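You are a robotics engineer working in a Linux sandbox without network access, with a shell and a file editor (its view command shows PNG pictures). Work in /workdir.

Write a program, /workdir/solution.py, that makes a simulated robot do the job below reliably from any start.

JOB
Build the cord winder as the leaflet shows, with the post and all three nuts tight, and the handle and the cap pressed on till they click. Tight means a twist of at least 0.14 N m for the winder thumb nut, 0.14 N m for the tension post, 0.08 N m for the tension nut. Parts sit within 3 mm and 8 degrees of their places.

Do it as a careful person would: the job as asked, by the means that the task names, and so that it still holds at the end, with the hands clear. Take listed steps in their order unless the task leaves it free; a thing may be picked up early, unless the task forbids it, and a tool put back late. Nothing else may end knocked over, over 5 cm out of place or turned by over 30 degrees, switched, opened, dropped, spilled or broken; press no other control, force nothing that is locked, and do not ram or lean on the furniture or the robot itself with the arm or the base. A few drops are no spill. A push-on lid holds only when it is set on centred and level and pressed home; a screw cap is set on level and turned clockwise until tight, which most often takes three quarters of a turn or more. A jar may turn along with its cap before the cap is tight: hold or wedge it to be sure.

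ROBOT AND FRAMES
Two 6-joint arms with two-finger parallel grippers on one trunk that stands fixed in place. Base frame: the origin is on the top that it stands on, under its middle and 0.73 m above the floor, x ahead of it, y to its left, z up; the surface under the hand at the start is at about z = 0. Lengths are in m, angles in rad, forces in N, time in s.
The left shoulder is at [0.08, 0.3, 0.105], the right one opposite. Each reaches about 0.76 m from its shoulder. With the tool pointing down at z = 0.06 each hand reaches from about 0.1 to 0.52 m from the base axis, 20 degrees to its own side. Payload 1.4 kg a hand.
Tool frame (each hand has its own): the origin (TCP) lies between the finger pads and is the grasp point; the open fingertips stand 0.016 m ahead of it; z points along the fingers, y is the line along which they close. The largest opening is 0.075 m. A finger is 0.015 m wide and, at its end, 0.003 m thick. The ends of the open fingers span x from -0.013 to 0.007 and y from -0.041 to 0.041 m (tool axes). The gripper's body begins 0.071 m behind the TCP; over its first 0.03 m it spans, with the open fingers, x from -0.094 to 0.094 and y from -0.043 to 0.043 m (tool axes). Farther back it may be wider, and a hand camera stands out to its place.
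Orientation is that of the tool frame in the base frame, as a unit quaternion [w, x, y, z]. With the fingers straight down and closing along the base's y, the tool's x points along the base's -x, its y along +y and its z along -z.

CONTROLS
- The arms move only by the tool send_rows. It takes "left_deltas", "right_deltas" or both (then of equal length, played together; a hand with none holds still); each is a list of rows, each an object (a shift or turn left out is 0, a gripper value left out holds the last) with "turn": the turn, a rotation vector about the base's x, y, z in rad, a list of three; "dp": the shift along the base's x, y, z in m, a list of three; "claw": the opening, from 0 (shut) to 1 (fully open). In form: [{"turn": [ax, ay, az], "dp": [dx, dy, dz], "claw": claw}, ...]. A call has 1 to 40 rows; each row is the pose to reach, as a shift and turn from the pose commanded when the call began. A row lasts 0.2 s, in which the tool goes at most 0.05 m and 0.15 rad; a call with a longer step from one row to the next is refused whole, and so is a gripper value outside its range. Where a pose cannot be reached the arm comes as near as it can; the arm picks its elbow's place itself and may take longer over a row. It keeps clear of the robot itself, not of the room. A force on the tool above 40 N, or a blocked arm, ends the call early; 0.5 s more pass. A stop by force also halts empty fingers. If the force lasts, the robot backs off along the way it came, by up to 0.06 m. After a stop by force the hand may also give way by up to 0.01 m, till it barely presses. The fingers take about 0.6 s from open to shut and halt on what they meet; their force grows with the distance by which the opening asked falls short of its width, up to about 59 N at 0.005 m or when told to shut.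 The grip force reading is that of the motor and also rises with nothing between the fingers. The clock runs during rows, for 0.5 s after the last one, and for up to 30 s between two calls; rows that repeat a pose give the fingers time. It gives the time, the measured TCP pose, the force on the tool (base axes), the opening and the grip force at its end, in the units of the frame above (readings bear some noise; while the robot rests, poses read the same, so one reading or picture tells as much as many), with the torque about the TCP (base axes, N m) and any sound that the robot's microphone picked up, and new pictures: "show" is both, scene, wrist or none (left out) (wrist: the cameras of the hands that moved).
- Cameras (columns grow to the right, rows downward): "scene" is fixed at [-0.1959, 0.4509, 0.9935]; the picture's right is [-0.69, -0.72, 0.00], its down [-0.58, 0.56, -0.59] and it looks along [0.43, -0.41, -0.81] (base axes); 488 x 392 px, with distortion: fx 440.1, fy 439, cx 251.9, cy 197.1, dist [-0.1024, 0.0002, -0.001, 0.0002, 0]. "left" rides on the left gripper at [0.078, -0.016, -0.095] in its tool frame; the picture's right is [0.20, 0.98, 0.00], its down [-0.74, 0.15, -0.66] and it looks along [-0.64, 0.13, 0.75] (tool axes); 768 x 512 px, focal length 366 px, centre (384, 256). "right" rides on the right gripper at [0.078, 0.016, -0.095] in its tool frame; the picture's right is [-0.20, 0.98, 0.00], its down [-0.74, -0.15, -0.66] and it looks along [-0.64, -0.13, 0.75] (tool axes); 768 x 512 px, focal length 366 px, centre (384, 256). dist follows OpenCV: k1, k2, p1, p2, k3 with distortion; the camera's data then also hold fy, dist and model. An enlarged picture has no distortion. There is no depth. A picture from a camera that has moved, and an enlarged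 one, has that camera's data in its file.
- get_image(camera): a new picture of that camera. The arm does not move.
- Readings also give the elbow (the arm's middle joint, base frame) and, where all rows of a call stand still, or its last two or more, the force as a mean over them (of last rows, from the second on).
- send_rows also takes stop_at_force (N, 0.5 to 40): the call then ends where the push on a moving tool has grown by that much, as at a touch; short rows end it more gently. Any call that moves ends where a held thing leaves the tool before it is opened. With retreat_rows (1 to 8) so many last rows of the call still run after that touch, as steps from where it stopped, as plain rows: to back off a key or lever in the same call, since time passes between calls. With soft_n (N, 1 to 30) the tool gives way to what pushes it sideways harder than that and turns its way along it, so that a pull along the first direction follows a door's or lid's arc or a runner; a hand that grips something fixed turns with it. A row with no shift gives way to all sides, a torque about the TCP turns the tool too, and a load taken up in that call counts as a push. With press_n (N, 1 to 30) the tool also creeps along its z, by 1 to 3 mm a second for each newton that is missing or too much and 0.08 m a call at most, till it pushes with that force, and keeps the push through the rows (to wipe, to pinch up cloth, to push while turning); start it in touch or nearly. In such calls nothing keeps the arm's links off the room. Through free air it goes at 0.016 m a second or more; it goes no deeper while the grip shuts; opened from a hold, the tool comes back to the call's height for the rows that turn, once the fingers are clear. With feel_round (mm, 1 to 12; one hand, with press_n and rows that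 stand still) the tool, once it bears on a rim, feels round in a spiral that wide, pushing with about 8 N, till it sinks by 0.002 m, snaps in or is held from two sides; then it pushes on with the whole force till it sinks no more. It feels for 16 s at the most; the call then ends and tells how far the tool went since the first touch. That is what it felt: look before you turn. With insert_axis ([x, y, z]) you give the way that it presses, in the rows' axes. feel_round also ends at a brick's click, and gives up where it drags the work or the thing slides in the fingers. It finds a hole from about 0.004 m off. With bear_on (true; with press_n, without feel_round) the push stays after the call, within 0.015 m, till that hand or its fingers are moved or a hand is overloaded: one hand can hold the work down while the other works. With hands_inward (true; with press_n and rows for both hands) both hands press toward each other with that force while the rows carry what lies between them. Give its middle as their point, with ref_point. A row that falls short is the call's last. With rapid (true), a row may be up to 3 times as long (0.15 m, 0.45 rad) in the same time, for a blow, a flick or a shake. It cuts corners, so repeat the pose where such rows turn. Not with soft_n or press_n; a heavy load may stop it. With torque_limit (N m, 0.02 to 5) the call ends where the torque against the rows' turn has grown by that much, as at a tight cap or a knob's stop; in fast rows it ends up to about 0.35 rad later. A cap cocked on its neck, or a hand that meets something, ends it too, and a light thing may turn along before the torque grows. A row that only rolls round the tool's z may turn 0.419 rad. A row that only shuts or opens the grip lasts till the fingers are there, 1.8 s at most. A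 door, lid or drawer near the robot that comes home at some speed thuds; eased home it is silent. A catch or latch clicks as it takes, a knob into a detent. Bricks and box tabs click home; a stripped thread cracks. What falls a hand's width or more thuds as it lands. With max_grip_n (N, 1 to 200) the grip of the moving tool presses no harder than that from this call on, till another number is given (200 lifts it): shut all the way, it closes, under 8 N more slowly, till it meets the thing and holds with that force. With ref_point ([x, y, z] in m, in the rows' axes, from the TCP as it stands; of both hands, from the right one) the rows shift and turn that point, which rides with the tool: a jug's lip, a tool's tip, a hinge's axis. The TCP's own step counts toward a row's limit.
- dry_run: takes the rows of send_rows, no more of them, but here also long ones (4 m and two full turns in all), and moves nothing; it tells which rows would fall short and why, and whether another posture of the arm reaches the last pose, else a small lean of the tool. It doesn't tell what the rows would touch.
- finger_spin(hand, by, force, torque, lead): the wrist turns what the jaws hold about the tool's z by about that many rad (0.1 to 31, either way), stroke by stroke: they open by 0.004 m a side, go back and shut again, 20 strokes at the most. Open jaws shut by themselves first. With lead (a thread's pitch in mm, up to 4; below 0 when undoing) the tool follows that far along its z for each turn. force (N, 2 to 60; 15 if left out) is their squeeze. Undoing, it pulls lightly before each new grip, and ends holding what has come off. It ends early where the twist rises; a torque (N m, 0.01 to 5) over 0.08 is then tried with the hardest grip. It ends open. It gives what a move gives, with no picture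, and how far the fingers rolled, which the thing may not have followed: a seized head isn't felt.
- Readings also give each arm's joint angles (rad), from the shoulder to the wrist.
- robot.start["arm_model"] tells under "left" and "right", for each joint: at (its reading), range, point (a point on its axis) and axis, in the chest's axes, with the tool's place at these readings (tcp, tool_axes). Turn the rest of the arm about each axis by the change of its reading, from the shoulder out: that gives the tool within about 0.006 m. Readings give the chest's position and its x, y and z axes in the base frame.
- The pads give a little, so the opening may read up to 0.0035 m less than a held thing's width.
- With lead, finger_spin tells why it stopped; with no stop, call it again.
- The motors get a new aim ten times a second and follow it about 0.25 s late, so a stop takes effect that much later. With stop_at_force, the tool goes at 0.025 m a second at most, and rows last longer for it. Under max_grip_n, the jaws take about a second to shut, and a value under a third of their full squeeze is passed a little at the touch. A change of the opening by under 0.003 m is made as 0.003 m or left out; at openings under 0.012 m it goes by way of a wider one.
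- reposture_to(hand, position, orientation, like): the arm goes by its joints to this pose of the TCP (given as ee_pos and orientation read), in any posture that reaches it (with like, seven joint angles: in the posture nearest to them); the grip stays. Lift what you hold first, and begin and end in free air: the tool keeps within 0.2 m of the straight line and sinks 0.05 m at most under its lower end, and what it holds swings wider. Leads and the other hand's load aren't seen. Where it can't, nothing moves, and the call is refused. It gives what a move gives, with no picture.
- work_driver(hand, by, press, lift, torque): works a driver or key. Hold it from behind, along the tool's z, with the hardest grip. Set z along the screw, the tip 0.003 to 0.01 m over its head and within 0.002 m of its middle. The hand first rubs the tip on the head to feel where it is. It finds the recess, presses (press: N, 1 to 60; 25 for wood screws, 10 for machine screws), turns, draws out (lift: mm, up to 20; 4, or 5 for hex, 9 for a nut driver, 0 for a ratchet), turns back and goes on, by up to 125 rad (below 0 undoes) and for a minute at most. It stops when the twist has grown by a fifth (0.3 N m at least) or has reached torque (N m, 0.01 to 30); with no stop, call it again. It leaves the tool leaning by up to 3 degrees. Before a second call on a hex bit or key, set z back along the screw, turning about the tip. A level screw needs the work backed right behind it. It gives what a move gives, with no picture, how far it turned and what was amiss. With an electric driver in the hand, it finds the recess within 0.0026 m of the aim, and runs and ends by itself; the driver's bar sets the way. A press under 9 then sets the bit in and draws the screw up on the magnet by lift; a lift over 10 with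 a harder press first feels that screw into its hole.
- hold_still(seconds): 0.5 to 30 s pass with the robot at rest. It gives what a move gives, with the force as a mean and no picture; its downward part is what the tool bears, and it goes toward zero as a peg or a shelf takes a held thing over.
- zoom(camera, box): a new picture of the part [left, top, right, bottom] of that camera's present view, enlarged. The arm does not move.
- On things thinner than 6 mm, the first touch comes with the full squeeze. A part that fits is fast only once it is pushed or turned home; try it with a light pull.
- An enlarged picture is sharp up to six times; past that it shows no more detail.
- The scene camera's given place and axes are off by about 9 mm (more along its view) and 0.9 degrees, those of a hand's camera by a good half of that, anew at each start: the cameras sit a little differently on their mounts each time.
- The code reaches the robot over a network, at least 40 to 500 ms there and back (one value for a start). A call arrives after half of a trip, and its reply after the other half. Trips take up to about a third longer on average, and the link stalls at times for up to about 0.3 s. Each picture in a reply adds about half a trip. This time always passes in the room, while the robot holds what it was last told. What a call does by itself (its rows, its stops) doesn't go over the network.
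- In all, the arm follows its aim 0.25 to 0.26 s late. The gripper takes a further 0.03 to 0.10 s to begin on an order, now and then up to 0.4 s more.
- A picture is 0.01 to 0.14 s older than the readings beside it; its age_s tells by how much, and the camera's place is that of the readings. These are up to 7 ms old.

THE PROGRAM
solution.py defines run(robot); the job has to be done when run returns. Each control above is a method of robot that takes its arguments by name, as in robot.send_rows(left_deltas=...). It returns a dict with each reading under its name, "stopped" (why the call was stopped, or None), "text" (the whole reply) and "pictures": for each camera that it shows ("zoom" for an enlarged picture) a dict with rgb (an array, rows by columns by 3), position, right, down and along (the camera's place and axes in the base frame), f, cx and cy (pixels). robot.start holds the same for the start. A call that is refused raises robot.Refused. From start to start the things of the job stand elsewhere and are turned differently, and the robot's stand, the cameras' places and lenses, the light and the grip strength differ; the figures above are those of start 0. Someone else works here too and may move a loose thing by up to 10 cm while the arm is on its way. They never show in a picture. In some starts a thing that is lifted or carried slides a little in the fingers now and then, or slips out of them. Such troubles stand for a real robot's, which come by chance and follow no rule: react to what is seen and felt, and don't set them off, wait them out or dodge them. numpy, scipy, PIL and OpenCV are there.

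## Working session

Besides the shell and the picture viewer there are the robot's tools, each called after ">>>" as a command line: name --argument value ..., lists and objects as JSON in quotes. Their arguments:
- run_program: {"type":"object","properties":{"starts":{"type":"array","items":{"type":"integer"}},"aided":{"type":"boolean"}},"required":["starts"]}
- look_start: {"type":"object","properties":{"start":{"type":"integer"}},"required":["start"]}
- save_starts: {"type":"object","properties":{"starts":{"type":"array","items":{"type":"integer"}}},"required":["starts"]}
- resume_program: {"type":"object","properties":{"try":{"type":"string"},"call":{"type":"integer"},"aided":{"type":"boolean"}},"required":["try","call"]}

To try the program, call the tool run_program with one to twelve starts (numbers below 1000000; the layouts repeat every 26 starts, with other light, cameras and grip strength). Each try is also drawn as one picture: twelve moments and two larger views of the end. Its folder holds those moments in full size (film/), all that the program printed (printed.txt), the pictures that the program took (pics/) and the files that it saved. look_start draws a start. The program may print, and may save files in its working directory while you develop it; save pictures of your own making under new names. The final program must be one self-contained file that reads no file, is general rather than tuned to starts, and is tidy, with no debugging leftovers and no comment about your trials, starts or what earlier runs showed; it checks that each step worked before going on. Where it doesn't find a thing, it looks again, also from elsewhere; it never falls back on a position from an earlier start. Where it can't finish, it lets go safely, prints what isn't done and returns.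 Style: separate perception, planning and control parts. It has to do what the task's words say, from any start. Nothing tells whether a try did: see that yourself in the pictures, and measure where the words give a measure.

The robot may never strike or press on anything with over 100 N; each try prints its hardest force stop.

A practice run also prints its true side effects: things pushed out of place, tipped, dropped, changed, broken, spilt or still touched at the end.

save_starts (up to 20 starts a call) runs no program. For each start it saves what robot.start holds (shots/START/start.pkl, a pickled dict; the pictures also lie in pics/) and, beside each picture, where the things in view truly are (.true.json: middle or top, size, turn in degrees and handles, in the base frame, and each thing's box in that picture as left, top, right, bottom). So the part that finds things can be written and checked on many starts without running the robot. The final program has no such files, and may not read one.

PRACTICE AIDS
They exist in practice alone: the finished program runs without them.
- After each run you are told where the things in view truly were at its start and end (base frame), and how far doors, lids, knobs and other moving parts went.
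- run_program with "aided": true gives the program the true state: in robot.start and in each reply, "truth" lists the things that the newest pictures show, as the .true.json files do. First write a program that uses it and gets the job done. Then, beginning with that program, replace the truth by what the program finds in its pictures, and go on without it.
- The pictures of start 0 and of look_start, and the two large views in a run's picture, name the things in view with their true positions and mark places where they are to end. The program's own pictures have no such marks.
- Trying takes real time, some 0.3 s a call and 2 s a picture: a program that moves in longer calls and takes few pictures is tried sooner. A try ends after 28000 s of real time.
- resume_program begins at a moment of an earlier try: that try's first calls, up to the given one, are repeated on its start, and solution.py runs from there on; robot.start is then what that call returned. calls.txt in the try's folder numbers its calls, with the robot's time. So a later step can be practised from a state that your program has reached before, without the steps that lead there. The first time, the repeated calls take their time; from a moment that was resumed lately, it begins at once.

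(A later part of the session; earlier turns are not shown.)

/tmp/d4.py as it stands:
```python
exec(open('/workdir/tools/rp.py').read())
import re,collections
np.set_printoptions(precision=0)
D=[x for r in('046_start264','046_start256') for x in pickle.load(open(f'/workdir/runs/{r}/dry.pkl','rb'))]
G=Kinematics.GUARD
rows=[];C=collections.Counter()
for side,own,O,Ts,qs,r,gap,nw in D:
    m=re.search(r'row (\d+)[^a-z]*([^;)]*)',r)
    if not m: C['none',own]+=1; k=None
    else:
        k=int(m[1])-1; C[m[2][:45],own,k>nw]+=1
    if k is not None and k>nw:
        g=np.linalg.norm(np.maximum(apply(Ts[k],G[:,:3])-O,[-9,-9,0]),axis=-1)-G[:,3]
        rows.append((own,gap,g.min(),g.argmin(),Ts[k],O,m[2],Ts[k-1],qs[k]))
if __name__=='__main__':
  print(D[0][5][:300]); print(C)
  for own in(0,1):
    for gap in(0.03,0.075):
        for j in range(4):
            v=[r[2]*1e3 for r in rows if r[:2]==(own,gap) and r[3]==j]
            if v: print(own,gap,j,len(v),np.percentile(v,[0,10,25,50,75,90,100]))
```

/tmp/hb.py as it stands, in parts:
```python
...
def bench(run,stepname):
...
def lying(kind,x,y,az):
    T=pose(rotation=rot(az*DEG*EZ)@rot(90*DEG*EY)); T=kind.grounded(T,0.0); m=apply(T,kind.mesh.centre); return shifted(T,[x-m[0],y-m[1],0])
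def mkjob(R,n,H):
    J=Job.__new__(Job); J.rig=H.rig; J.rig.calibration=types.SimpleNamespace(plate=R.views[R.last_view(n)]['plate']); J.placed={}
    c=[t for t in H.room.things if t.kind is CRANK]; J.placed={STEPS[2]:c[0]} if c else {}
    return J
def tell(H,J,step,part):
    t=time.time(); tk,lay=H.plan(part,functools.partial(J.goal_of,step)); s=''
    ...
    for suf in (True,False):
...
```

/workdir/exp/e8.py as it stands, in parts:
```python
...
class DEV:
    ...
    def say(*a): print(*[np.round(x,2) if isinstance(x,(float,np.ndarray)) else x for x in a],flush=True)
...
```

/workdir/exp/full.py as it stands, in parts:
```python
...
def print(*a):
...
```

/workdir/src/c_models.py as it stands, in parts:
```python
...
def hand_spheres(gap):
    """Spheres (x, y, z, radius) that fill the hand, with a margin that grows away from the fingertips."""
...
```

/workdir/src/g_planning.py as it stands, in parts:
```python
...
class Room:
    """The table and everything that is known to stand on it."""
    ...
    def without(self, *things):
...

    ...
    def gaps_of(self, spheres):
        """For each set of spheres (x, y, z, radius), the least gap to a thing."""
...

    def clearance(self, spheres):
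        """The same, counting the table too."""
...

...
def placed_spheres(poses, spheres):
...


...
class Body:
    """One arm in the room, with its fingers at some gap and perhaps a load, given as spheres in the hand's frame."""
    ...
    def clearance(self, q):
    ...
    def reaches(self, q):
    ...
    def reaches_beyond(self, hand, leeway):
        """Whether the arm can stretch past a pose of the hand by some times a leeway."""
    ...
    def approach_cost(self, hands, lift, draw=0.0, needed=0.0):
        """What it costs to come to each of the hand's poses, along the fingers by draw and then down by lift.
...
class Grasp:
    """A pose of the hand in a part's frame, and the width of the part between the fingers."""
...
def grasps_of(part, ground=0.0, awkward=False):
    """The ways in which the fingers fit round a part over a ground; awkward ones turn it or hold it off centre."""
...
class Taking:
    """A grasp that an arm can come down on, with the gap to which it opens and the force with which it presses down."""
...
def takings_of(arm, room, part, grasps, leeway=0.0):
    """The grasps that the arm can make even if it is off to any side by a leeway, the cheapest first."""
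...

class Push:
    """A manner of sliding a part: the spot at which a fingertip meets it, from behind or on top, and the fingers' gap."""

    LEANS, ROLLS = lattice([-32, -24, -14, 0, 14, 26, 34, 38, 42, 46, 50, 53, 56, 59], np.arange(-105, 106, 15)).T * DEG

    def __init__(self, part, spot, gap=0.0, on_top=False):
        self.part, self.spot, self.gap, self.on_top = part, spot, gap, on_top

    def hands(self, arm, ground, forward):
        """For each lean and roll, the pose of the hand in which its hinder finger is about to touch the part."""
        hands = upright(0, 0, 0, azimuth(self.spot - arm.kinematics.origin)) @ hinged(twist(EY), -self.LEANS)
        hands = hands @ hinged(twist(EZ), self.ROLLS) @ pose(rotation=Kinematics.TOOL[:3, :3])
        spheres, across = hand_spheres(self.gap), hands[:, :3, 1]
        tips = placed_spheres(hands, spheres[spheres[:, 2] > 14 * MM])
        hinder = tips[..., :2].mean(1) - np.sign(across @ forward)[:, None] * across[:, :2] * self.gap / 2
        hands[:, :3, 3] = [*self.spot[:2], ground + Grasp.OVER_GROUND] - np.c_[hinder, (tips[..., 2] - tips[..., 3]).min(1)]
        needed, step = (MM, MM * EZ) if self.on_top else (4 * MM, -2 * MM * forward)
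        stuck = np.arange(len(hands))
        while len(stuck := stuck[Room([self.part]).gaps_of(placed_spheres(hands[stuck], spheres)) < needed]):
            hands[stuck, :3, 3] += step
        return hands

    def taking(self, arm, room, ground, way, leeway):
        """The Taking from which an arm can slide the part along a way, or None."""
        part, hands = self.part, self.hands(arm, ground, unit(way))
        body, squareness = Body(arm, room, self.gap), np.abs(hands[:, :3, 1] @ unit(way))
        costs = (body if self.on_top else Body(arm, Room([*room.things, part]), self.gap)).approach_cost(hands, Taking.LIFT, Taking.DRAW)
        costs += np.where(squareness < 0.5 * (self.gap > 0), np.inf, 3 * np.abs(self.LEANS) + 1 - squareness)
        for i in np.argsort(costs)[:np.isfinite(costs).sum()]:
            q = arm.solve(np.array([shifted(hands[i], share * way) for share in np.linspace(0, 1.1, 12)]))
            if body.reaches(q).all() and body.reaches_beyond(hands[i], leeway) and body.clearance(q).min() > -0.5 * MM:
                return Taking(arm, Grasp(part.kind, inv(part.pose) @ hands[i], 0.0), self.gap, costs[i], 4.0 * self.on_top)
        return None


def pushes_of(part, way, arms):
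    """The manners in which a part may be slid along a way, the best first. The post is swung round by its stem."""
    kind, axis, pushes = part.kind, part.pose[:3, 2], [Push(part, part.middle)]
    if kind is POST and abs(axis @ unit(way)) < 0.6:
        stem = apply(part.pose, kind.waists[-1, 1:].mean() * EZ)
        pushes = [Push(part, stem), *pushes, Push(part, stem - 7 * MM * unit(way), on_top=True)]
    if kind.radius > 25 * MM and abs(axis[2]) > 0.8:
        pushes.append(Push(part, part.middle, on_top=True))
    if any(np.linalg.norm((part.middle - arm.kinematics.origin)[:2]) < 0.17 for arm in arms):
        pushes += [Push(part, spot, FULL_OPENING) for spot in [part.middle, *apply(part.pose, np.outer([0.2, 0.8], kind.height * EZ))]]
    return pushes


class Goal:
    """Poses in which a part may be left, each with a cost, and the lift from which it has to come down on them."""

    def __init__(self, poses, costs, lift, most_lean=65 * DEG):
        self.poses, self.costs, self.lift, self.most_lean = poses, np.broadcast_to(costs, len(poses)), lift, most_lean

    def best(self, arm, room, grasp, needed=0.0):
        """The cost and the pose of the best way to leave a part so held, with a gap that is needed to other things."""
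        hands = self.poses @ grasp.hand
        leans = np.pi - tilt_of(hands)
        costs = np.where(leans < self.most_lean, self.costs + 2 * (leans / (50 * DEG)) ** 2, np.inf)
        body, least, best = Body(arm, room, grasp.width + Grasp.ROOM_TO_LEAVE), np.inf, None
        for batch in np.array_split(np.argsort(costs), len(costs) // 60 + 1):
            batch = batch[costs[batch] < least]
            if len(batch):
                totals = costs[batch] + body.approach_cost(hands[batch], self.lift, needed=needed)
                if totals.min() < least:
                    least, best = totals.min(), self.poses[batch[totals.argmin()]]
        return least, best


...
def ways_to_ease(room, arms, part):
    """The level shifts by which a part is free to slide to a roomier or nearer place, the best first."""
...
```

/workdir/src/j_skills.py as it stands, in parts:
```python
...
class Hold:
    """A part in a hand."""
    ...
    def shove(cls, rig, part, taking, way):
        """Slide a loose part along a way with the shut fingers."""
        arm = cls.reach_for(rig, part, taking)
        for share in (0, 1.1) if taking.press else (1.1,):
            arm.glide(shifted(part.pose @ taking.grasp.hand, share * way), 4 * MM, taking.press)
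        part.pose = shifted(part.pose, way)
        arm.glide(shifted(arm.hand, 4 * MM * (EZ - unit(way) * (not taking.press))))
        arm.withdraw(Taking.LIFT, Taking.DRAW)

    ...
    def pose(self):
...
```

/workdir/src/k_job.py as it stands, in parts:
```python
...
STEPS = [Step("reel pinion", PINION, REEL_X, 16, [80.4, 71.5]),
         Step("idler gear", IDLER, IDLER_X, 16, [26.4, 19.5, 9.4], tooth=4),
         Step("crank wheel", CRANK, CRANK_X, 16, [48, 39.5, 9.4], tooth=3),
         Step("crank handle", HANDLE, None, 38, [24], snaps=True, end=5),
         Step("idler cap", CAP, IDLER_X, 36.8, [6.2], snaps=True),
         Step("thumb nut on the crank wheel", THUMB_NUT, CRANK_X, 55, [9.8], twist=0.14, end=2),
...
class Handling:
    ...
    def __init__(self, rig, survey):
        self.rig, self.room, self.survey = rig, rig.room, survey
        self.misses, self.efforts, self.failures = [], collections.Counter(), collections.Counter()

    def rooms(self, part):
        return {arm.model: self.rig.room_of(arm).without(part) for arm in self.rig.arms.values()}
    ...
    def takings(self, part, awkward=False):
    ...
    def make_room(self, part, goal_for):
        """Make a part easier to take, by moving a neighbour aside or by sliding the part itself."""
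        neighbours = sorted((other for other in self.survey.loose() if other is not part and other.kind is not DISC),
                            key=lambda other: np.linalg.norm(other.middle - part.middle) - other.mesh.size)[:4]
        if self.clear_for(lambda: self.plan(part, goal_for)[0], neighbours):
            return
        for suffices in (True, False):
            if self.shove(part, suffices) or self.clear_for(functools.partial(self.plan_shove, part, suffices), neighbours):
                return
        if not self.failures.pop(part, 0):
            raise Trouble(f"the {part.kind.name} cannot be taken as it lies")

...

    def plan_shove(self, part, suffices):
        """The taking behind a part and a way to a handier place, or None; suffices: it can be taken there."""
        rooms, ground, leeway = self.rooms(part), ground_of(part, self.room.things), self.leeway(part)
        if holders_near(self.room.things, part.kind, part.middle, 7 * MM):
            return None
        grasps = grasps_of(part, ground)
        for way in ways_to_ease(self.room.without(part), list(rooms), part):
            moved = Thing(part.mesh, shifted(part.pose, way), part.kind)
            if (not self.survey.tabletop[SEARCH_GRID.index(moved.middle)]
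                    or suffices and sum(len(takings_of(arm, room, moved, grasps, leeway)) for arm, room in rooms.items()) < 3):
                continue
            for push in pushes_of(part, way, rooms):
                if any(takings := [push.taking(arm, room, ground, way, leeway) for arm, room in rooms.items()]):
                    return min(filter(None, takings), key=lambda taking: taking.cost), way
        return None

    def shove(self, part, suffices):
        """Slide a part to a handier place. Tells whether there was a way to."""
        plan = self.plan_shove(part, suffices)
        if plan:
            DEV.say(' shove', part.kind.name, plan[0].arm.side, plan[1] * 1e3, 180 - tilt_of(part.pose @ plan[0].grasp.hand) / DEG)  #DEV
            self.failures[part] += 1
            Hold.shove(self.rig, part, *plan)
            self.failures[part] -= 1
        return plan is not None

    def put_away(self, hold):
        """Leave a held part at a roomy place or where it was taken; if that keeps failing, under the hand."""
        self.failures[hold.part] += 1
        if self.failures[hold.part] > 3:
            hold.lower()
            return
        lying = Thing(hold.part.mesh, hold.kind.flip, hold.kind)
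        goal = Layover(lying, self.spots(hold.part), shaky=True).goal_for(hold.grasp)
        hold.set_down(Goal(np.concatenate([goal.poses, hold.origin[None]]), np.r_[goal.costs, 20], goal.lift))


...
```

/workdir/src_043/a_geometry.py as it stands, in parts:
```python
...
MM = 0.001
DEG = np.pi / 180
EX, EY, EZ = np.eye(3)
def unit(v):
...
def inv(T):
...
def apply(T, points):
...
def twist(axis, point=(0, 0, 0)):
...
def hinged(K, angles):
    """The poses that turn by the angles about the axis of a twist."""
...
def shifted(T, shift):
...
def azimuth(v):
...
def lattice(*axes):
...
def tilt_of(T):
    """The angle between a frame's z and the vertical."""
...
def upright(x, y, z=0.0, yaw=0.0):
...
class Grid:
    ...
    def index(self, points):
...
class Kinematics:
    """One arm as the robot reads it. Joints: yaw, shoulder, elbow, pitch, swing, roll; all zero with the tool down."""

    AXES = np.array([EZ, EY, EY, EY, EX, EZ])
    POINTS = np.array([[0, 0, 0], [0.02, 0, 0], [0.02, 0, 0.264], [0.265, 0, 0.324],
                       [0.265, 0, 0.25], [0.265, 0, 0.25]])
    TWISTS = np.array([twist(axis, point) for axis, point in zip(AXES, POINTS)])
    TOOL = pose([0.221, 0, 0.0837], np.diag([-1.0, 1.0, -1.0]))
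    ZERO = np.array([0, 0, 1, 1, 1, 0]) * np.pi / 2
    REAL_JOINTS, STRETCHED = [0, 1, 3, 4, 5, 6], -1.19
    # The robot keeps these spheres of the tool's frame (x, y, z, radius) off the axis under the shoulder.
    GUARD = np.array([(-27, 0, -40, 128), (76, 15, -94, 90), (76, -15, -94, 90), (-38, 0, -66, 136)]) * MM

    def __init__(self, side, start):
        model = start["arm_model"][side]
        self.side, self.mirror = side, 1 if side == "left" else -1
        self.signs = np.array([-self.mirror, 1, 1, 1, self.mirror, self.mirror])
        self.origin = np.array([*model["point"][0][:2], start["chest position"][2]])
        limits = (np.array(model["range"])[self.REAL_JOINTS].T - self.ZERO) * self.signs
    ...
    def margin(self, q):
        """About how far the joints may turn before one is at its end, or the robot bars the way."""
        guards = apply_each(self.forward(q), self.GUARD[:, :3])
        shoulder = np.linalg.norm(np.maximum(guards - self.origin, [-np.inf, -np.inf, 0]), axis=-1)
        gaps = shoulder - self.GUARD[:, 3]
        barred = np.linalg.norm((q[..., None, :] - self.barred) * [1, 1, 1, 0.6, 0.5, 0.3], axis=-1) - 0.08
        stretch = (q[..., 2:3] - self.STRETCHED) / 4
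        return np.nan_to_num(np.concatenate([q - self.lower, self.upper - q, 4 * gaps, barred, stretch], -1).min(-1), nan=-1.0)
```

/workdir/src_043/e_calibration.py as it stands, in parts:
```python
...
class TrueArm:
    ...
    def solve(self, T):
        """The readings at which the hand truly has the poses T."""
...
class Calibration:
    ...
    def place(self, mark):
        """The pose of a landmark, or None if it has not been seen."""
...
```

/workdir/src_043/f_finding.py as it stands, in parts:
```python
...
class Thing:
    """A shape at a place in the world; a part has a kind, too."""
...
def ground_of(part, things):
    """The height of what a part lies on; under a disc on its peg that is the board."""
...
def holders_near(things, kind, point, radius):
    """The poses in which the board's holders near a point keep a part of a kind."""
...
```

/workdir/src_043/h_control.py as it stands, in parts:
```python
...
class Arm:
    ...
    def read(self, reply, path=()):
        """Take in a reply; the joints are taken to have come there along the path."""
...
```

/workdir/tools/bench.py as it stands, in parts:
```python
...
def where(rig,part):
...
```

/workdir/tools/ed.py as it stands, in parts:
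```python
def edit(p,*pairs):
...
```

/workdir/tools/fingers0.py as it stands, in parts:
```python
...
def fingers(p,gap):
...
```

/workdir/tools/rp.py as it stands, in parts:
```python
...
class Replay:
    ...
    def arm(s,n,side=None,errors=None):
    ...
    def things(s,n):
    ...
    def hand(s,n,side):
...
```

```bash
cd /workdir; grep -E "PRINT" runs/047*/log.txt | cut -c1-150; cat > /tmp/p1.py <<'E'
exec(open('/workdir/tools/rp.py').read())
np.set_printoptions(precision=0)
R=Replay('047_start415')
for n in list(range(116,128))+list(range(142,152))+list(range(162,173)):
    name,kw,r=R.calls[n]
    if name!='send_rows': continue
    h=R.hand(n,'right'); post=next(t for t in R.things(n) if t.kind is POST)
    print(n,len(kw['right_deltas']),apply(h,16*MM*EZ)*1e3,np.array(r['right_contact_force']),'|',post.middle*1e3,round(azimuth(post.pose[:3,2])/DEG))
for n,(name,kw,r) in R.calls.items():
    if isinstance(r,dict) and r.get('stopped'): print(n,r['stopped'],R.hand(n,'right')[:3,3]*1e3,R.hand(n-1,'right')[:3,3]*1e3)
E
python /tmp/p1.py; grep -E "inspect tension post" runs/047_start415/log.txt | cut -c1-110 | head -8
```

```text
118 5 [ 665. -165.   32.] [-3. -1.  0.] | [ 679. -161.   12.] 174
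119 5 [ 664. -164.   15.] [-0. -1.  2.] | [ 679. -161.   12.] 174
120 6 [ 665. -166.   10.] [-1. -0.  1.] | [ 679. -161.   12.] 174
121 5 [ 666. -163.   10.] [ 0. -1.  2.] | [ 679. -161.   12.] 174
122 1 [ 666. -166.   12.] [ 0. -0. -1.] | [ 679. -161.   12.] 174
123 2 [ 656. -171.    5.] [ 1. -1.  1.] | [ 679. -161.   12.] 174
124 10 [ 652. -160.    3.] [ 4. -2.  2.] | [ 679. -161.   12.] 174
125 1 [ 653. -163.    4.] [-3. -1. -1.] | [ 679. -161.   12.] 174
126 8 [ 639. -162.   35.] [5. 1. 0.] | [ 679. -161.   12.] 174
127 11 [ 644. -165.   71.] [-1.  1. -1.] | [ 679. -161.   12.] 174
144 5 [ 686. -130.   18.] [-4. -1.  0.] | [ 680. -160.   14.] 168
145 5 [ 688. -130.    6.] [-0.  0.  2.] | [ 680. -160.   14.] 168
146 7 [ 688. -127.    6.] [-0. -2.  4.] | [ 680. -160.   14.] 168
147 2 [ 683. -127.    7.] [4. 2. 0.] | [ 680. -160.   14.] 168
148 10 [ 664. -145.    7.] [3. 0. 0.] | [ 680. -160.   14.] 168
149 2 [ 666. -141.   12.] [-2. -1.  0.] | [ 680. -160.   14.] 168
150 8 [ 652. -147.   39.] [2. 1. 1.] | [ 680. -160.   14.] 168
151 19 [ 619. -176.   72.] [2. 0. 2.] | [ 680. -160.   14.] 168
162 10 [ 657. -154.   46.] [ 4.  0. -0.] | [ 686. -163.    9.] 169
165 5 [ 668. -151.   31.] [-3. -1.  0.] | [ 684. -160.    9.] 168
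166 1 [ 670. -153.   32.] [-1.  0. -1.] | [ 684. -160.    9.] 168
167 5 [ 668. -152.   13.] [-1.  0.  0.] | [ 684. -160.    9.] 168
168 5 [ 670. -150.   12.] [0. 0. 2.] | [ 684. -160.    9.] 168
169 1 [ 669. -147.   12.] [-6. -2.  1.] | [ 684. -160.    9.] 168
170 4 [ 667. -152.   11.] [5. 0. 1.] | [ 684. -160.    9.] 168
171 9 [ 646. -173.    6.] [4. 1. 2.] | [ 684. -160.    9.] 168
172 1 [ 645. -170.    9.] [-3. -1. -1.] | [ 684. -160.    9.] 168
251 stopped in row 22 (right hand): the force on the tool passed its limit at 66 N (the readings are from after the stop); the commanded pose is now the measured one [ 403. -131.   56.] [ 402. -163.   50.]
 111  inspect tension post right [ 683.5 -162.5    9. ] 90/z0/0.53/1.00 85/z2/0.41/0.29 90/z-0/0.36/0.14 lead 
 114  inspect tension post right [ 679.8 -164.1    9. ] 90/z3/0.58/1.00 90/z3/0.55/0.88 90/z-0/0.25/-0.34 lead
 129  inspect tension post right [ 670.7 -140.9    9. ] 114/z-6/0.32/1.00 152/z7/0.17/9.70 14/z-0/0.18/12.83 7
 133  inspect tension post right [ 670.7 -140.9    9. ] 90/z-0/0.32/1.00 90/z-0/0.28/2.89 135/z-1/0.24/6.14 63
 136  inspect tension post right [ 670.7 -140.9    9. ] 90/z-0/0.34/1.00 64/z0/0.27/-15.40 109/z-2/0.25/-16.15
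 140  inspect tension post right [ 676.9 -148.6    8.9] 91/z5/0.55/1.00 90/z-0/0.44/0.55 90/z-0/0.14/-0.87 3/z
 156  inspect tension post right [ 684.8 -160.8    9. ] 90/z0/0.47/1.00 90/z-0/0.44/0.76 83/z7/0.43/0.53 0/z0/
 160  inspect tension post right [ 685.8 -162.5    9. ] 90/z0/0.70/1.00 90/z0/0.70/1.00 89/z1/0.40/0.14 lead 0
```

```bash
cd /workdir && awk '$1>=225 && $1<=256' runs/047_start415/log.txt | cut -c1-140 | tail -12; python - <<'E'
exec(open('/workdir/tools/ed.py').read())
edit('g_planning.py',('''        spheres, across = hand_spheres(self.gap), hands[:, :3, 1]
        tips = placed_spheres(hands, spheres[spheres[:, 2] > 14 * MM])
        hinder = tips[..., :2].mean(1) - np.sign(across @ forward)[:, None] * across[:, :2] * self.gap / 2
        hands[:, :3, 3] = [*self.spot[:2], ground + Grasp.OVER_GROUND] - np.c_[hinder, (tips[..., 2] - tips[..., 3]).min(1)]
''','''        spheres = hand_spheres(self.gap)
        ends = [placed_spheres(hands, spheres[(spheres[:, 2] > 14 * MM) & (side * spheres[:, 1] > 0)]) for side in (1, -1)]
        tips = np.where((hands[:, :3, 1] @ forward < 0)[:, None, None], *ends) if self.gap else np.hstack(ends)
        lowest = (tips[..., 2] - tips[..., 3]).min(1)
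        hands[:, :3, 3] = [*self.spot[:2], ground + Grasp.OVER_GROUND] - np.c_[tips[..., :2].mean(1), lowest]
'''),
('''    if kind is POST and abs(axis @ unit(way)) < 0.6:
''','''    if kind is POST and np.linalg.norm(np.cross(axis, way)) > 35 * MM:
'''),
('''        pushes = [Push(part, stem), *pushes, Push(part, stem - 7 * MM * unit(way), on_top=True)]
''','''        pushes += [Push(part, stem), Push(part, stem - 10 * MM * unit(way), on_top=True)]
'''),
('''The post is swung round by its stem.''','''The post may be led by its stem.'''))
edit('k_job.py',('''        self.misses, self.efforts, self.failures = [], collections.Counter(), collections.Counter()
''','''        self.misses, self.efforts, self.failures = [], collections.Counter(), collections.Counter()
        self.shoves = collections.Counter()
'''),
('''            for push in pushes_of(part, way, rooms):
''','''            for push in np.roll(pushes_of(part, way, rooms), -self.shoves[part.kind]):
'''),
('''            self.failures[part] -= 1
''','''            self.failures[part] -= 1
            self.shoves[part.kind] += 1
'''),
('''        """The taking behind a part and a way to a handier place, or None; suffices: it can be taken there."""
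''','''        """The taking behind a part and a way to a handier place, or None; suffices: it can be taken there.

        A part that has to be slid again is pushed in another manner."""
'''))
edit('j_skills.py',('''along a way with the shut fingers."""''','''along a way with a fingertip."""'''))
E
cat > /tmp/o3.py <<'E'
exec(open('/tmp/hb.py').read())
R,n,H=bench('043_start264','tension post'); J=mkjob(R,n,H); part=next(t for t in H.room.things if t.kind is POST)
H.room.things=[t for t in H.room.things if t.kind is not TENSION_NUT]
for x,y,az in[((0.144,-0.274,-88),(0.138,-0.28,-88))[int(sys.argv[1])]]:
    part.pose=lying(POST,x,y,az); print(x,y,az,tell(H,J,STEPS[10],part))
E
python /tmp/o3.py 0 & python /tmp/o3.py 1; wait
```

```text
 231   gate 8.4 try 0 droop 3.5 [-0.6 -1.7  9.7] [-0.1 -0.2  4.7] [ 0.  -0.8  2. ] true z 45 (est 45.9) tilt 0 yaw 64
 237  check sup 0.71 vis 1.00 [-0.4 -0.1  5.  -0.1  0.8 -1.3]
 237   colour 1813 0.87
 244   closed gap 16.9 of 18.0 [0.5 1.3 1.1] [0.9 0.1 0.8]
 248   arc [-232.   -45.8]
 251   stroke stopped stopped in row 22 (right hand): the force on the tool passed its limit at 66 N (the readings are from after the stop);
 256    twist 0.07 at -136.0 lag 0.7 [2.8 0.5 2.6] true z 44 (est 45.7) tilt 0 yaw -76 
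0.138 -0.28 -88  (49s)
0.144 -0.274 -88  (52s)
```

```bash
cd /workdir && cat > /tmp/d9.py <<'E'
__name__='x'; exec(open('/tmp/d4.py').read())
for red in(0,20,28):
    G2=G.copy(); G2[[0,3],3]-=red*MM; bad=[]
    for r in rows:
        if not r[0] or np.linalg.norm(apply(r[4],np.array([[0,0,-.06],[.078,0,-.095]]))[:,:2],axis=1).min()<0.13: continue
        g=(np.linalg.norm(np.maximum(apply(r[4],G2[:,:3])-r[5],[-9,-9,0]),axis=-1)-G2[:,3]).min()
        f=Room([Thing(SHOULDER_GUARD,upright(*r[5][:2]))]).gaps_of(placed_spheres(r[4],hand_spheres(r[1])))
        if g>10*MM and f>7*MM: bad.append((round(g*1e3),round(float(f)*1e3),round(r[4][2,3]*1e3)))
    print(red,len(bad),bad[:14])
E
cat > /tmp/o3.py <<'E'
exec(open('/tmp/hb.py').read())
Kinematics.GUARD[[0,3],3]-=20*MM
R,n,H=bench('043_start264','tension post'); J=mkjob(R,n,H); part=next(t for t in H.room.things if t.kind is POST)
H.room.things=[t for t in H.room.things if t.kind is not TENSION_NUT]
for x,y,az in((0.144,-0.274,-88),(0.138,-0.28,-88)):
    part.pose=lying(POST,x,y,az); tk=H.takings(part,True); print(x,y,az,[(t.arm.side,round(t.cost,1),round(t.grasp.width*1e3)) for t in tk][:6])
    for way in([0,0.065,0],[0.045,0,0],[0.032,0.032,0],[0.032,-0.032,0],[0,-0.085,0]):
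        way=np.array(way); print(way,[[int(bool(p.taking(a,r,0.0,way,0))) for a,r in H.rooms(part).items()] for p in pushes_of(part,way,H.rooms(part))+[Push(part,apply(part.pose,20*MM*EZ),on_top=True)]])
E
python /tmp/d9.py & python /tmp/o3.py; wait
```

```text
0 0 []
20 7 [(14, 19, 97), (19, 9, 79), (19, 8, 74), (12, 25, 79), (19, 8, 96), (18, 7, 98), (12, 30, 83)]
28 8 [(18, 19, 97), (27, 9, 79), (27, 8, 74), (12, 7, 87), (12, 25, 79), (27, 8, 96), (26, 7, 98), (12, 30, 83)]
0.144 -0.274 -88 [('right', np.float64(6.7), 18), ('right', np.float64(6.8), 18), ('right', np.float64(7.4), 18), ('right', np.float64(7.5), 18), ('right', np.float64(7.5), 18), ('right', np.float64(7.5), 18)]
[0.    0.065 0.   ] [[0, 0], [0, 0], [0, 0], [0, 0], [1, 1]]
[0.045 0.    0.   ] [[0, 0], [0, 0], [0, 0], [0, 0], [0, 0], [0, 0], [1, 1]]
[0.032 0.032 0.   ] [[0, 0], [0, 0], [0, 0], [0, 0], [1, 1]]
[ 0.032 -0.032  0.   ] [[0, 0], [0, 0], [0, 0], [0, 0], [0, 1]]
[ 0.    -0.085  0.   ] [[0, 0], [0, 0], [0, 0], [0, 0], [0, 0]]
0.138 -0.28 -88 []
[0.    0.065 0.   ] [[0, 0], [0, 0], [0, 0], [0, 0], [0, 1]]
[0.045 0.    0.   ] [[0, 0], [0, 0], [0, 0], [0, 0], [0, 0], [0, 0], [0, 1]]
[0.032 0.032 0.   ] [[0, 0], [0, 0], [0, 0], [0, 0], [0, 1]]
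[ 0.032 -0.032  0.   ] [[0, 0], [0, 0], [0, 0], [0, 0], [0, 1]]
[ 0.    -0.085  0.   ] [[0, 0], [0, 0], [0, 0], [0, 0], [0, 0]]
```

```bash
cd /workdir && python - <<'E'
exec(open('/workdir/tools/ed.py').read())
s=open('/workdir/src/g_planning.py').read()
a=s.index('class Push:'); b=s.index('class Goal')
s=s[:a]+'''class Push:
    """A manner of sliding a part: the spot at which the shut fingers meet it, from behind or on top."""

    LEANS, ROLLS = lattice([-32, -24, -14, 0, 14, 26, 34, 38, 42, 46, 50, 53, 56, 59], np.arange(-105, 106, 15)).T * DEG

    def __init__(self, part, spot, on_top=False):
        self.part, self.spot, self.on_top = part, spot, on_top

    def hands(self, arm, ground, forward):
        """For each lean and roll, the pose in which the hand is about to touch the part."""
        hands = upright(0, 0, 0, azimuth(self.spot - arm.kinematics.origin)) @ hinged(twist(EY), -self.LEANS)
        hands = hands @ hinged(twist(EZ), self.ROLLS) @ pose(rotation=Kinematics.TOOL[:3, :3])
        spheres = hand_spheres(0.0)
        tips = placed_spheres(hands, spheres[spheres[:, 2] > 14 * MM])
        lowest = (tips[..., 2] - tips[..., 3]).min(1)
        hands[:, :3, 3] = [*self.spot[:2], ground + Grasp.OVER_GROUND] - np.c_[tips[..., :2].mean(1), lowest]
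        gap, step = (MM, MM * EZ) if self.on_top else (4 * MM, -2 * MM * forward)
        stuck = np.arange(len(hands))
        while len(stuck := stuck[Room([self.part]).gaps_of(placed_spheres(hands[stuck], spheres)) < gap]):
            hands[stuck, :3, 3] += step
        return hands

    def taking(self, arm, room, ground, way, leeway):
        """The Taking from which an arm can slide the part along a way, or None."""
        part, hands, body = self.part, self.hands(arm, ground, unit(way)), Body(arm, room, 0.0)
        costs = (body if self.on_top else Body(arm, Room([*room.things, part]), 0.0)).approach_cost(hands, Taking.LIFT, Taking.DRAW)
        costs += 3 * np.abs(self.LEANS) + 1 - np.abs(hands[:, :3, 1] @ unit(way))
        for i in np.argsort(costs)[:np.isfinite(costs).sum()]:
            q = arm.solve(np.array([shifted(hands[i], share * way) for share in np.linspace(0, 1.1, 12)]))
            if body.reaches(q).all() and body.reaches_beyond(hands[i], leeway) and body.clearance(q).min() > -0.5 * MM:
                return Taking(arm, Grasp(part.kind, inv(part.pose) @ hands[i], 0.0), 0.0, costs[i], 4.0 * self.on_top)
        return None


def plain_pushes(part, way):
    """The manners of sliding a part in which it keeps to the way."""
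    broad = part.kind.radius > 25 * MM and abs(part.pose[2, 2]) > 0.8
    return [Push(part, part.middle, on_top) for on_top in (False, True)[:1 + broad]]


def rough_pushes(part, way):
    """Manners that need less room, but in which the part may turn or roll aside. The post can be led by its stem."""
    stems = [apply(part.pose, POST.waists[-1, 1:].mean() * EZ)] if part.kind is POST else []
    waist = apply(part.pose, part.kind.waists[0, 1:].mean() * EZ)
    rakes = [Push(part, spot - behind * MM * unit(way), True) for behind in (10, 3) for spot in (waist, *stems)]
    return [Push(part, stem) for stem in stems] + rakes if np.linalg.norm(way) > 40 * MM else []


'''+s[b:]
s=s.replace('''def plain_pushes(part, way):
    """The manners of sliding a part in which it keeps to the way."""
    broad = part.kind.radius > 25 * MM and abs(part.pose[2, 2]) > 0.8
    return [Push(part, part.middle, on_top) for on_top in (False, True)[:1 + broad]]


def rough_pushes(part, way):
    """Manners that need less room, but in which the part may turn or roll aside. The post can be led by its stem."""
''','''def pushes_of(part, way, rough):
    """The manners of sliding a part along a way; rough ones need less room, but it may turn or roll aside."""
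    if not rough:
        broad = part.kind.radius > 25 * MM and abs(part.pose[2, 2]) > 0.8
        return [Push(part, part.middle, on_top) for on_top in (False, True)[:1 + broad]]
''')
open('/workdir/src/g_planning.py','w').write(s)
s=open('/workdir/src/k_job.py').read()
a=s.index('    def plan_shove'); b=s.index('    def put_away')
s=s[:a]+'''    def plan_shove(self, part, suffices, rough=False):
        """The taking at a part and a way to a handier place, or None; suffices: it can be taken there."""
        rooms, ground, leeway = self.rooms(part), ground_of(part, self.room.things), self.leeway(part)
        if holders_near(self.room.things, part.kind, part.middle, 7 * MM):
            return None
        grasps = grasps_of(part, ground)
        for way in ways_to_ease(self.room.without(part), list(rooms), part)[:16 if rough else None]:
            moved = Thing(part.mesh, shifted(part.pose, way), part.kind)
            if (not self.survey.tabletop[SEARCH_GRID.index(moved.middle)]
                    or suffices and sum(len(takings_of(arm, room, moved, grasps, leeway)) for arm, room in rooms.items()) < 3):
                continue
            for push in pushes_of(part, way, rough):
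                if any(takings := [push.taking(arm, room, ground, way, leeway) for arm, room in rooms.items()]):
                    return min(filter(None, takings), key=lambda taking: taking.cost), way
        return None

    def shove(self, part, suffices, rough=False):
        """Slide a part to a handier place. Tells whether there was a way to."""
        plan = self.plan_shove(part, suffices, rough)
        if plan:
            DEV.say(' shove', part.kind.name, plan[0].arm.side, plan[1] * 1e3, 180 - tilt_of(part.pose @ plan[0].grasp.hand) / DEG, rough, plan[0].press)  #DEV
            self.failures[part] += 1
            Hold.shove(self.rig, part, *plan)
            self.failures[part] -= 1
            self.shoves[part.kind] += 1
        return plan is not None

'''+s[b:]
open('/workdir/src/k_job.py','w').write(s)
edit('k_job.py',('''        """Make a part easier to take, by moving a neighbour aside or by sliding the part itself."""
''','''        """Make a part easier to take, by moving a neighbour aside or by sliding the part itself.

        It is slid roughly where nothing else can be done, or where sliding it has not helped."""
'''),
('''        for suffices in (True, False):
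            if self.shove(part, suffices) or''','''        if self.shoves[part.kind] % 3 == 2 and self.shove(part, False, rough=True):
            return
        for suffices in (True, False):
            if self.shove(part, suffices) or'''),
('''        if not self.failures.pop(part, 0):
''','''        if not self.failures.pop(part, 0) and not self.shove(part, False, rough=True):
'''))
edit('a_geometry.py',('''        gaps = shoulder - self.GUARD[:, 3]
''','''        gaps = shoulder - self.GUARD[:, 3] + 0.5 * np.maximum(self.origin[2] - guards[..., 2], 0)
'''),('''(x, y, z, radius) off the axis under the shoulder.''','''(x, y, z, radius) off the shoulder, and less so under it.'''))
E
sed -i 's/-G2\[:,3\]).min()/-G2[:,3]+0.5*np.maximum(0.105-apply(r[4],G2[:,:3])[:,2],0)).min()/; s/in(0,20,28)/in(0,)/' /tmp/d9.py
cat >> /tmp/hb.py <<'E'
def tell2(H,J,step,part):
    t=time.time(); tk,lay=H.plan(part,functools.partial(J.goal_of,step)); s=''
    if tk: h=part.pose@tk.grasp.hand; s+='take %s lean %.0f roll %.2f w %.0f cost %.1f %s; '%(tk.arm.side,180-tilt_of(h)/DEG,h[2,1],tk.grasp.width*1e3,tk.cost,'lay' if lay else '')
    for rough in (False,True):
        p=H.plan_shove(part,False,rough)
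        if p: h=part.pose@p[0].grasp.hand; s+='rough%d %s lean %.0f press %.0f way %s at %s '%(rough,p[0].arm.side,180-tilt_of(h)/DEG,p[0].press,(p[1][:2]*1e3).round(),(apply(p[0].grasp.hand,16*MM*EZ)*1e3).round())
    return s+' (%.0fs)'%(time.time()-t)
E
cat > /tmp/o3.py <<'E'
exec(open('/tmp/hb.py').read())
R,n,H=bench('043_start264','tension post'); J=mkjob(R,n,H); part=next(t for t in H.room.things if t.kind is POST)
print(tell2(H,J,STEPS[10],part))
for x,y,az in((0.144,-0.274,-88),(0.138,-0.28,-88)):
    part.pose=lying(POST,x,y,az); print(x,y,az,tell2(H,J,STEPS[10],part))
E
cat > /tmp/o4.py <<'E'
exec(open('/tmp/hb.py').read())
R,n,H=bench('043_start259','tension post'); J=mkjob(R,n,H); part=next(t for t in H.room.things if t.kind is POST)
H.room.things=[t for t in H.room.things if t.kind is not GUIDE]
for x,y,az in((0.78,-0.245,115),(0.77,-0.21,115),(0.78,-0.245,135)):
    part.pose=lying(POST,x,y,az); print(x,y,az,tell2(H,J,STEPS[10],part))
E
(python /tmp/d9.py; python /tmp/o4.py) > /tmp/o4.txt 2>&1 & python /tmp/o3.py; wait; cat /tmp/o4.txt
```

```text
take right lean 30 roll 0.31 w 18 cost 4.1 lay; rough0 right lean 14 press 0 way [ 13. -22.] at [18. -5. -1.] rough1 right lean 24 press 4 way [ 60. -60.] at [ -2. -13.  23.]  (6s)
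0.144 -0.274 -88 take right lean 30 roll 0.31 w 18 cost 7.0 lay; rough0 right lean 32 press 0 way [ 43. -74.] at [  6. -20.  -2.] rough1 right lean 32 press 4 way [ 74. -43.] at [-14.  -3.  28.]  (4s)
0.138 -0.28 -88 rough0 right lean 32 press 0 way [  6. -24.] at [  6. -12. -12.]  (20s)
0 0 []
0.78 -0.245 115 rough1 right lean 59 press 4 way [-74.  42.] at [-13.  -7.  21.]  (9s)
0.77 -0.21 115 rough1 right lean 53 press 4 way [-82.  22.] at [-12.  -9.  23.]  (9s)
0.78 -0.245 135 take right lean 54 roll 0.67 w 5 cost 9.7 lay; rough1 right lean 59 press 4 way [-82.  22.] at [-13.  -6.  20.]  (17s)
```

```bash
cd /workdir && ls && cp -r src src_048 && python tools/build.py /workdir/solution.py && python -c "exec(open('/workdir/solution.py').read())" && awk 'length>120' solution.py | wc -l && wc -l solution.py && diff <(cat final_043.py) solution.py | head -400
```

```text
exp
final_021.py
final_027.py
final_028.py
final_043.py
pics
runs
shots
solution.py
src
src_021
src_028
src_033
src_036
src_038
src_043
start0
tools
v
unused arg hides eye
undefined set()
3768 lines; longest 120 over 130: 0 over 120: 0
0
3768 solution.py
196c196
<     # The robot keeps these spheres of the tool's frame (x, y, z, radius) off the axis under the shoulder.
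---
>     # The robot keeps these spheres of the tool's frame (x, y, z, radius) off the shoulder, and less so under it.
258c258
<         gaps = shoulder - self.GUARD[:, 3]
---
>         gaps = shoulder - self.GUARD[:, 3] + 0.5 * np.maximum(self.origin[2] - guards[..., 2], 0)
524a525
> SHOULDER_GUARD = Mesh(prism(rounded_box(-43, 43, -111, 111, 42), 0, 57), cylinder(52, 0, 137))
1816a1818,1819
>         self.bare, (x, y, _) = hand_spheres(gap), arm.kinematics.origin
>         self.shoulders = Room(Thing(SHOULDER_GUARD, upright(x, side * y)) for side in (1, -1))
1823,1825c1826,1828
<         """The gap to things and the height over the table. The robot also keeps the arm, as read, off its trunk."""
<         spheres, kinematics = self.spheres_at(self.arm.links(q), self.arm.hand(q)), self.arm.kinematics
<         gaps = self.room.gaps_of(spheres)
---
>         """The gap to things and the height over the table. The robot also keeps the arm, as read, off its body."""
>         hand, kinematics, off = self.arm.hand(q), self.arm.kinematics, Room.HORIZON
>         spheres = self.spheres_at(self.arm.links(q), hand)
1827,1828c1830,1834
<             read = self.spheres_at(kinematics.links(q), kinematics.forward(q))
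<             gaps = np.minimum(gaps, np.where((off := TRUNK.gaps_of(read)) < Room.HORIZON, off - 7 * MM, off))
---
>             off = TRUNK.gaps_of(self.spheres_at(kinematics.links(q), kinematics.forward(q)))
>         if any(np.any(np.linalg.norm(hand[..., :3, 3] - each.middle, axis=-1) < 0.23)
>                for each in self.shoulders.things):
>             off = np.minimum(off, self.shoulders.gaps_of(placed_spheres(kinematics.forward(q), self.bare)))
>         gaps = np.minimum(self.room.gaps_of(spheres), np.where(off < Room.HORIZON, off - 7 * MM, off))
2054,2075c2060,2103
< def shove_along(arm, room, part, ground, way, on_top, leeway):
<     """The Taking behind or on top of a part from which the shut fingers can slide it along a way, or None."""
<     leans, rolls = lattice([0, 14, 26, 34, 38, 42, 46, 50, 53, 56, 59], np.arange(-105, 106, 15)).T * DEG
<     hands = upright(0, 0, 0,
<                     azimuth(part.middle - arm.kinematics.origin)) @ hinged(twist(EY), -leans) @ hinged(twist(EZ), rolls)
<     hands = hands @ pose(rotation=Kinematics.TOOL[:3, :3])
<     spheres, forward = hand_spheres(0.0), unit(way)
<     tips = placed_spheres(hands, spheres[spheres[:, 2] > 14 * MM])
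<     hands[:, :3, 3] = [*part.middle[:2],
<                        ground + Grasp.OVER_GROUND] - np.c_[tips[..., :2].mean(1), (tips[..., 2] - tips[..., 3]).min(1)]
<     gap, step = (MM, MM * EZ) if on_top else (4 * MM, -2 * MM * forward)
<     stuck = np.arange(len(hands))
<     while len(stuck := stuck[Room([part]).gaps_of(placed_spheres(hands[stuck], spheres)) < gap]):
<         hands[stuck, :3, 3] += step
<     body = Body(arm, room.without(part), 0.0)
<     costs = (body if on_top else Body(arm, room, 0.0)).approach_cost(hands, Taking.LIFT, Taking.DRAW)
<     costs += 3 * leans + 1 - np.abs(hands[:, :3, 1] @ forward)
<     for i in np.argsort(costs)[:np.isfinite(costs).sum()]:
<         q = arm.solve(np.array([shifted(hands[i], share * way) for share in np.linspace(0, 1.1, 12)]))
<         if body.reaches(q).all() and body.reaches_beyond(hands[i], leeway) and body.clearance(q).min() > -0.5 * MM:
<             return Taking(arm, Grasp(part.kind, inv(part.pose) @ hands[i], 0.0), 0.0, costs[i], 4.0 * on_top)
<     return None
---
> class Push:
>     """A manner of sliding a part: the spot at which the shut fingers meet it, from behind or on top."""
> 
>     LEANS, ROLLS = lattice([-32, -24, -14, 0, 14, 26, 34, 38, 42, 46, 50, 53, 56, 59], np.arange(-105, 106, 15)).T * DEG
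> 
>     def __init__(self, part, spot, on_top=False):
>         self.part, self.spot, self.on_top = part, spot, on_top
> 
>     def hands(self, arm, ground, forward):
>         """For each lean and roll, the pose in which the hand is about to touch the part."""
>         hands = upright(0, 0, 0, azimuth(self.spot - arm.kinematics.origin)) @ hinged(twist(EY), -self.LEANS)
>         hands = hands @ hinged(twist(EZ), self.ROLLS) @ pose(rotation=Kinematics.TOOL[:3, :3])
>         spheres = hand_spheres(0.0)
>         tips = placed_spheres(hands, spheres[spheres[:, 2] > 14 * MM])
>         lowest = (tips[..., 2] - tips[..., 3]).min(1)
>         hands[:, :3, 3] = [*self.spot[:2], ground + Grasp.OVER_GROUND] - np.c_[tips[..., :2].mean(1), lowest]
>         gap, step = (MM, MM * EZ) if self.on_top else (4 * MM, -2 * MM * forward)
>         stuck = np.arange(len(hands))
>         while len(stuck := stuck[Room([self.part]).gaps_of(placed_spheres(hands[stuck], spheres)) < gap]):
>             hands[stuck, :3, 3] += step
>         return hands
> 
>     def taking(self, arm, room, ground, way, leeway):
>         """The Taking from which an arm can slide the part along a way, or None."""
>         part, hands, body = self.part, self.hands(arm, ground, unit(way)), Body(arm, room, 0.0)
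>         costs = (body if self.on_top
>                  else Body(arm, Room([*room.things, part]), 0.0)).approach_cost(hands, Taking.LIFT, Taking.DRAW)
>         costs += 3 * np.abs(self.LEANS) + 1 - np.abs(hands[:, :3, 1] @ unit(way))
>         for i in np.argsort(costs)[:np.isfinite(costs).sum()]:
>             q = arm.solve(np.array([shifted(hands[i], share * way) for share in np.linspace(0, 1.1, 12)]))
>             if body.reaches(q).all() and body.reaches_beyond(hands[i], leeway) and body.clearance(q).min() > -0.5 * MM:
>                 return Taking(arm, Grasp(part.kind, inv(part.pose) @ hands[i], 0.0), 0.0, costs[i], 4.0 * self.on_top)
>         return None
> 
> 
> def pushes_of(part, way, rough):
>     """The manners of sliding a part along a way; rough ones need less room, but it may turn or roll aside."""
>     if not rough:
>         broad = part.kind.radius > 25 * MM and abs(part.pose[2, 2]) > 0.8
>         return [Push(part, part.middle, on_top) for on_top in (False, True)[:1 + broad]]
>     stems = [apply(part.pose, POST.waists[-1, 1:].mean() * EZ)] if part.kind is POST else []
>     waist = apply(part.pose, part.kind.waists[0, 1:].mean() * EZ)
>     rakes = [Push(part, spot - behind * MM * unit(way), True) for behind in (10, 3) for spot in (waist, *stems)]
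>     return [Push(part, stem) for stem in stems] + rakes if np.linalg.norm(way) > 40 * MM else []
2998c3026
<         """Slide a loose part along a way with the shut fingers."""
---
>         """Slide a loose part along a way with a fingertip."""
3167a3196,3201
>     def sinks_past(self, aim, gate):
>         """Lower the part towards a pose. Tells whether it gets past a height over it at which it may catch."""
>         droop = self.poise(shifted(aim, (gate + 2.5 * MM) * EZ))
>         self.glide(shifted(aim, (gate + min(droop, 2 * MM) - 7 * MM) * EZ), 2.5 * MM)
>         return self.height_over(aim) < gate - 2.8 * MM
> 
3181,3183c3215
<             droop = self.poise(shifted(aim, (gate + 2.5 * MM) * EZ))
<             self.glide(shifted(aim, (gate + min(droop, 2 * MM) - 7 * MM) * EZ), 2.5 * MM)
<             if self.height_over(aim) < gate - 2.8 * MM:
---
>             if self.sinks_past(aim, gate):
3188a3221,3237
>     def slip_over(self, seat, gate):
>         """Lead a part through that is so narrow that it may sink beside the spindle instead of over it.
> 
>         Where it sinks only after a long search, it is over the spindle if its rim catches a little further on."""
>         for _ in range(3):
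>             found = self.lead_through(seat, gate)
>             if found is None or np.linalg.norm(way := (found - seat)[:3, 3]) < 1.3 * MM:
>                 return found
>             seat = shifted(found, -7 * MM * unit(way))
>             for further in (4 * MM, 6.5 * MM):
>                 self.arm.withdraw(gate + 4 * MM - self.height_over(found))
>                 if not self.sinks_past(shifted(found, further * unit(way)), gate):
>                     seat = shifted(found, 0.3 * further * unit(way))
>                     break
>             self.arm.withdraw(gate + 4 * MM - self.height_over(found))
>         return None
> 
3320a3370
>         self.shoves = collections.Counter()
3407c3457,3459
<         """Make a part easier to take, by moving a neighbour aside or by sliding the part itself."""
---
>         """Make a part easier to take, by moving a neighbour aside or by sliding the part itself.
> 
>         It is slid roughly where nothing else can be done, or where sliding it has not helped."""
3411a3464,3465
>         if self.shoves[part.kind] % 3 == 2 and self.shove(part, False, rough=True):
>             return
3416c3470
<         if not self.failures.pop(part, 0):
---
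>         if not self.failures.pop(part, 0) and not self.shove(part, False, rough=True):
3444,3445c3498,3499
<     def plan_shove(self, part, suffices):
<         """The taking behind a part and a way to a handier place, or None; suffices: it can be taken there."""
---
>     def plan_shove(self, part, suffices, rough=False):
>         """The taking at a part and a way to a handier place, or None; suffices: it can be taken there."""
3449,3451c3503,3504
<         grasps, broad = grasps_of(part, ground), part.kind.radius > 25 * MM and abs(part.pose[2, 2]) > 0.8
<         for way, on_top in itertools.product(ways_to_ease(self.room.without(part), list(rooms), part),
<                                              (False, True)[:1 + broad]):
---
>         grasps = grasps_of(part, ground)
>         for way in ways_to_ease(self.room.without(part), list(rooms), part)[:16 if rough else None]:
3453c3506,3508
<             if suffices and sum(len(takings_of(arm, room, moved, grasps, leeway)) for arm, room in rooms.items()) < 3:
---
>             if (not self.survey.tabletop[SEARCH_GRID.index(moved.middle)]
>                     or suffices
>                 and sum(len(takings_of(arm, room, moved, grasps, leeway)) for arm, room in rooms.items()) < 3):
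3455,3458c3510,3512
<             shoves = [shove_along(arm, Room([*room.things, part]), part, ground, way, on_top, leeway)
<                       for arm, room in rooms.items()]
<             if any(shoves) and self.survey.tabletop[SEARCH_GRID.index(moved.middle)]:
<                 return min(filter(None, shoves), key=lambda taking: taking.cost), way
---
>             for push in pushes_of(part, way, rough):
>                 if any(takings := [push.taking(arm, room, ground, way, leeway) for arm, room in rooms.items()]):
>                     return min(filter(None, takings), key=lambda taking: taking.cost), way
3461c3515
<     def shove(self, part, suffices):
---
>     def shove(self, part, suffices, rough=False):
3463c3517
<         plan = self.plan_shove(part, suffices)
---
>         plan = self.plan_shove(part, suffices, rough)
3467a3522
>             self.shoves[part.kind] += 1
3637c3692,3694
<             found = hold.lead_through(seat, step.gates[0], stride=stride * MM)
---
>             gate = step.gates[0]
>             found = (hold.slip_over(seat, gate)
>                      if step.kind is SPRING else hold.lead_through(seat, gate, stride=stride * MM))
```

```bash
cd /workdir && cp solution.py final_048.py
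```

```text
(no output)
```

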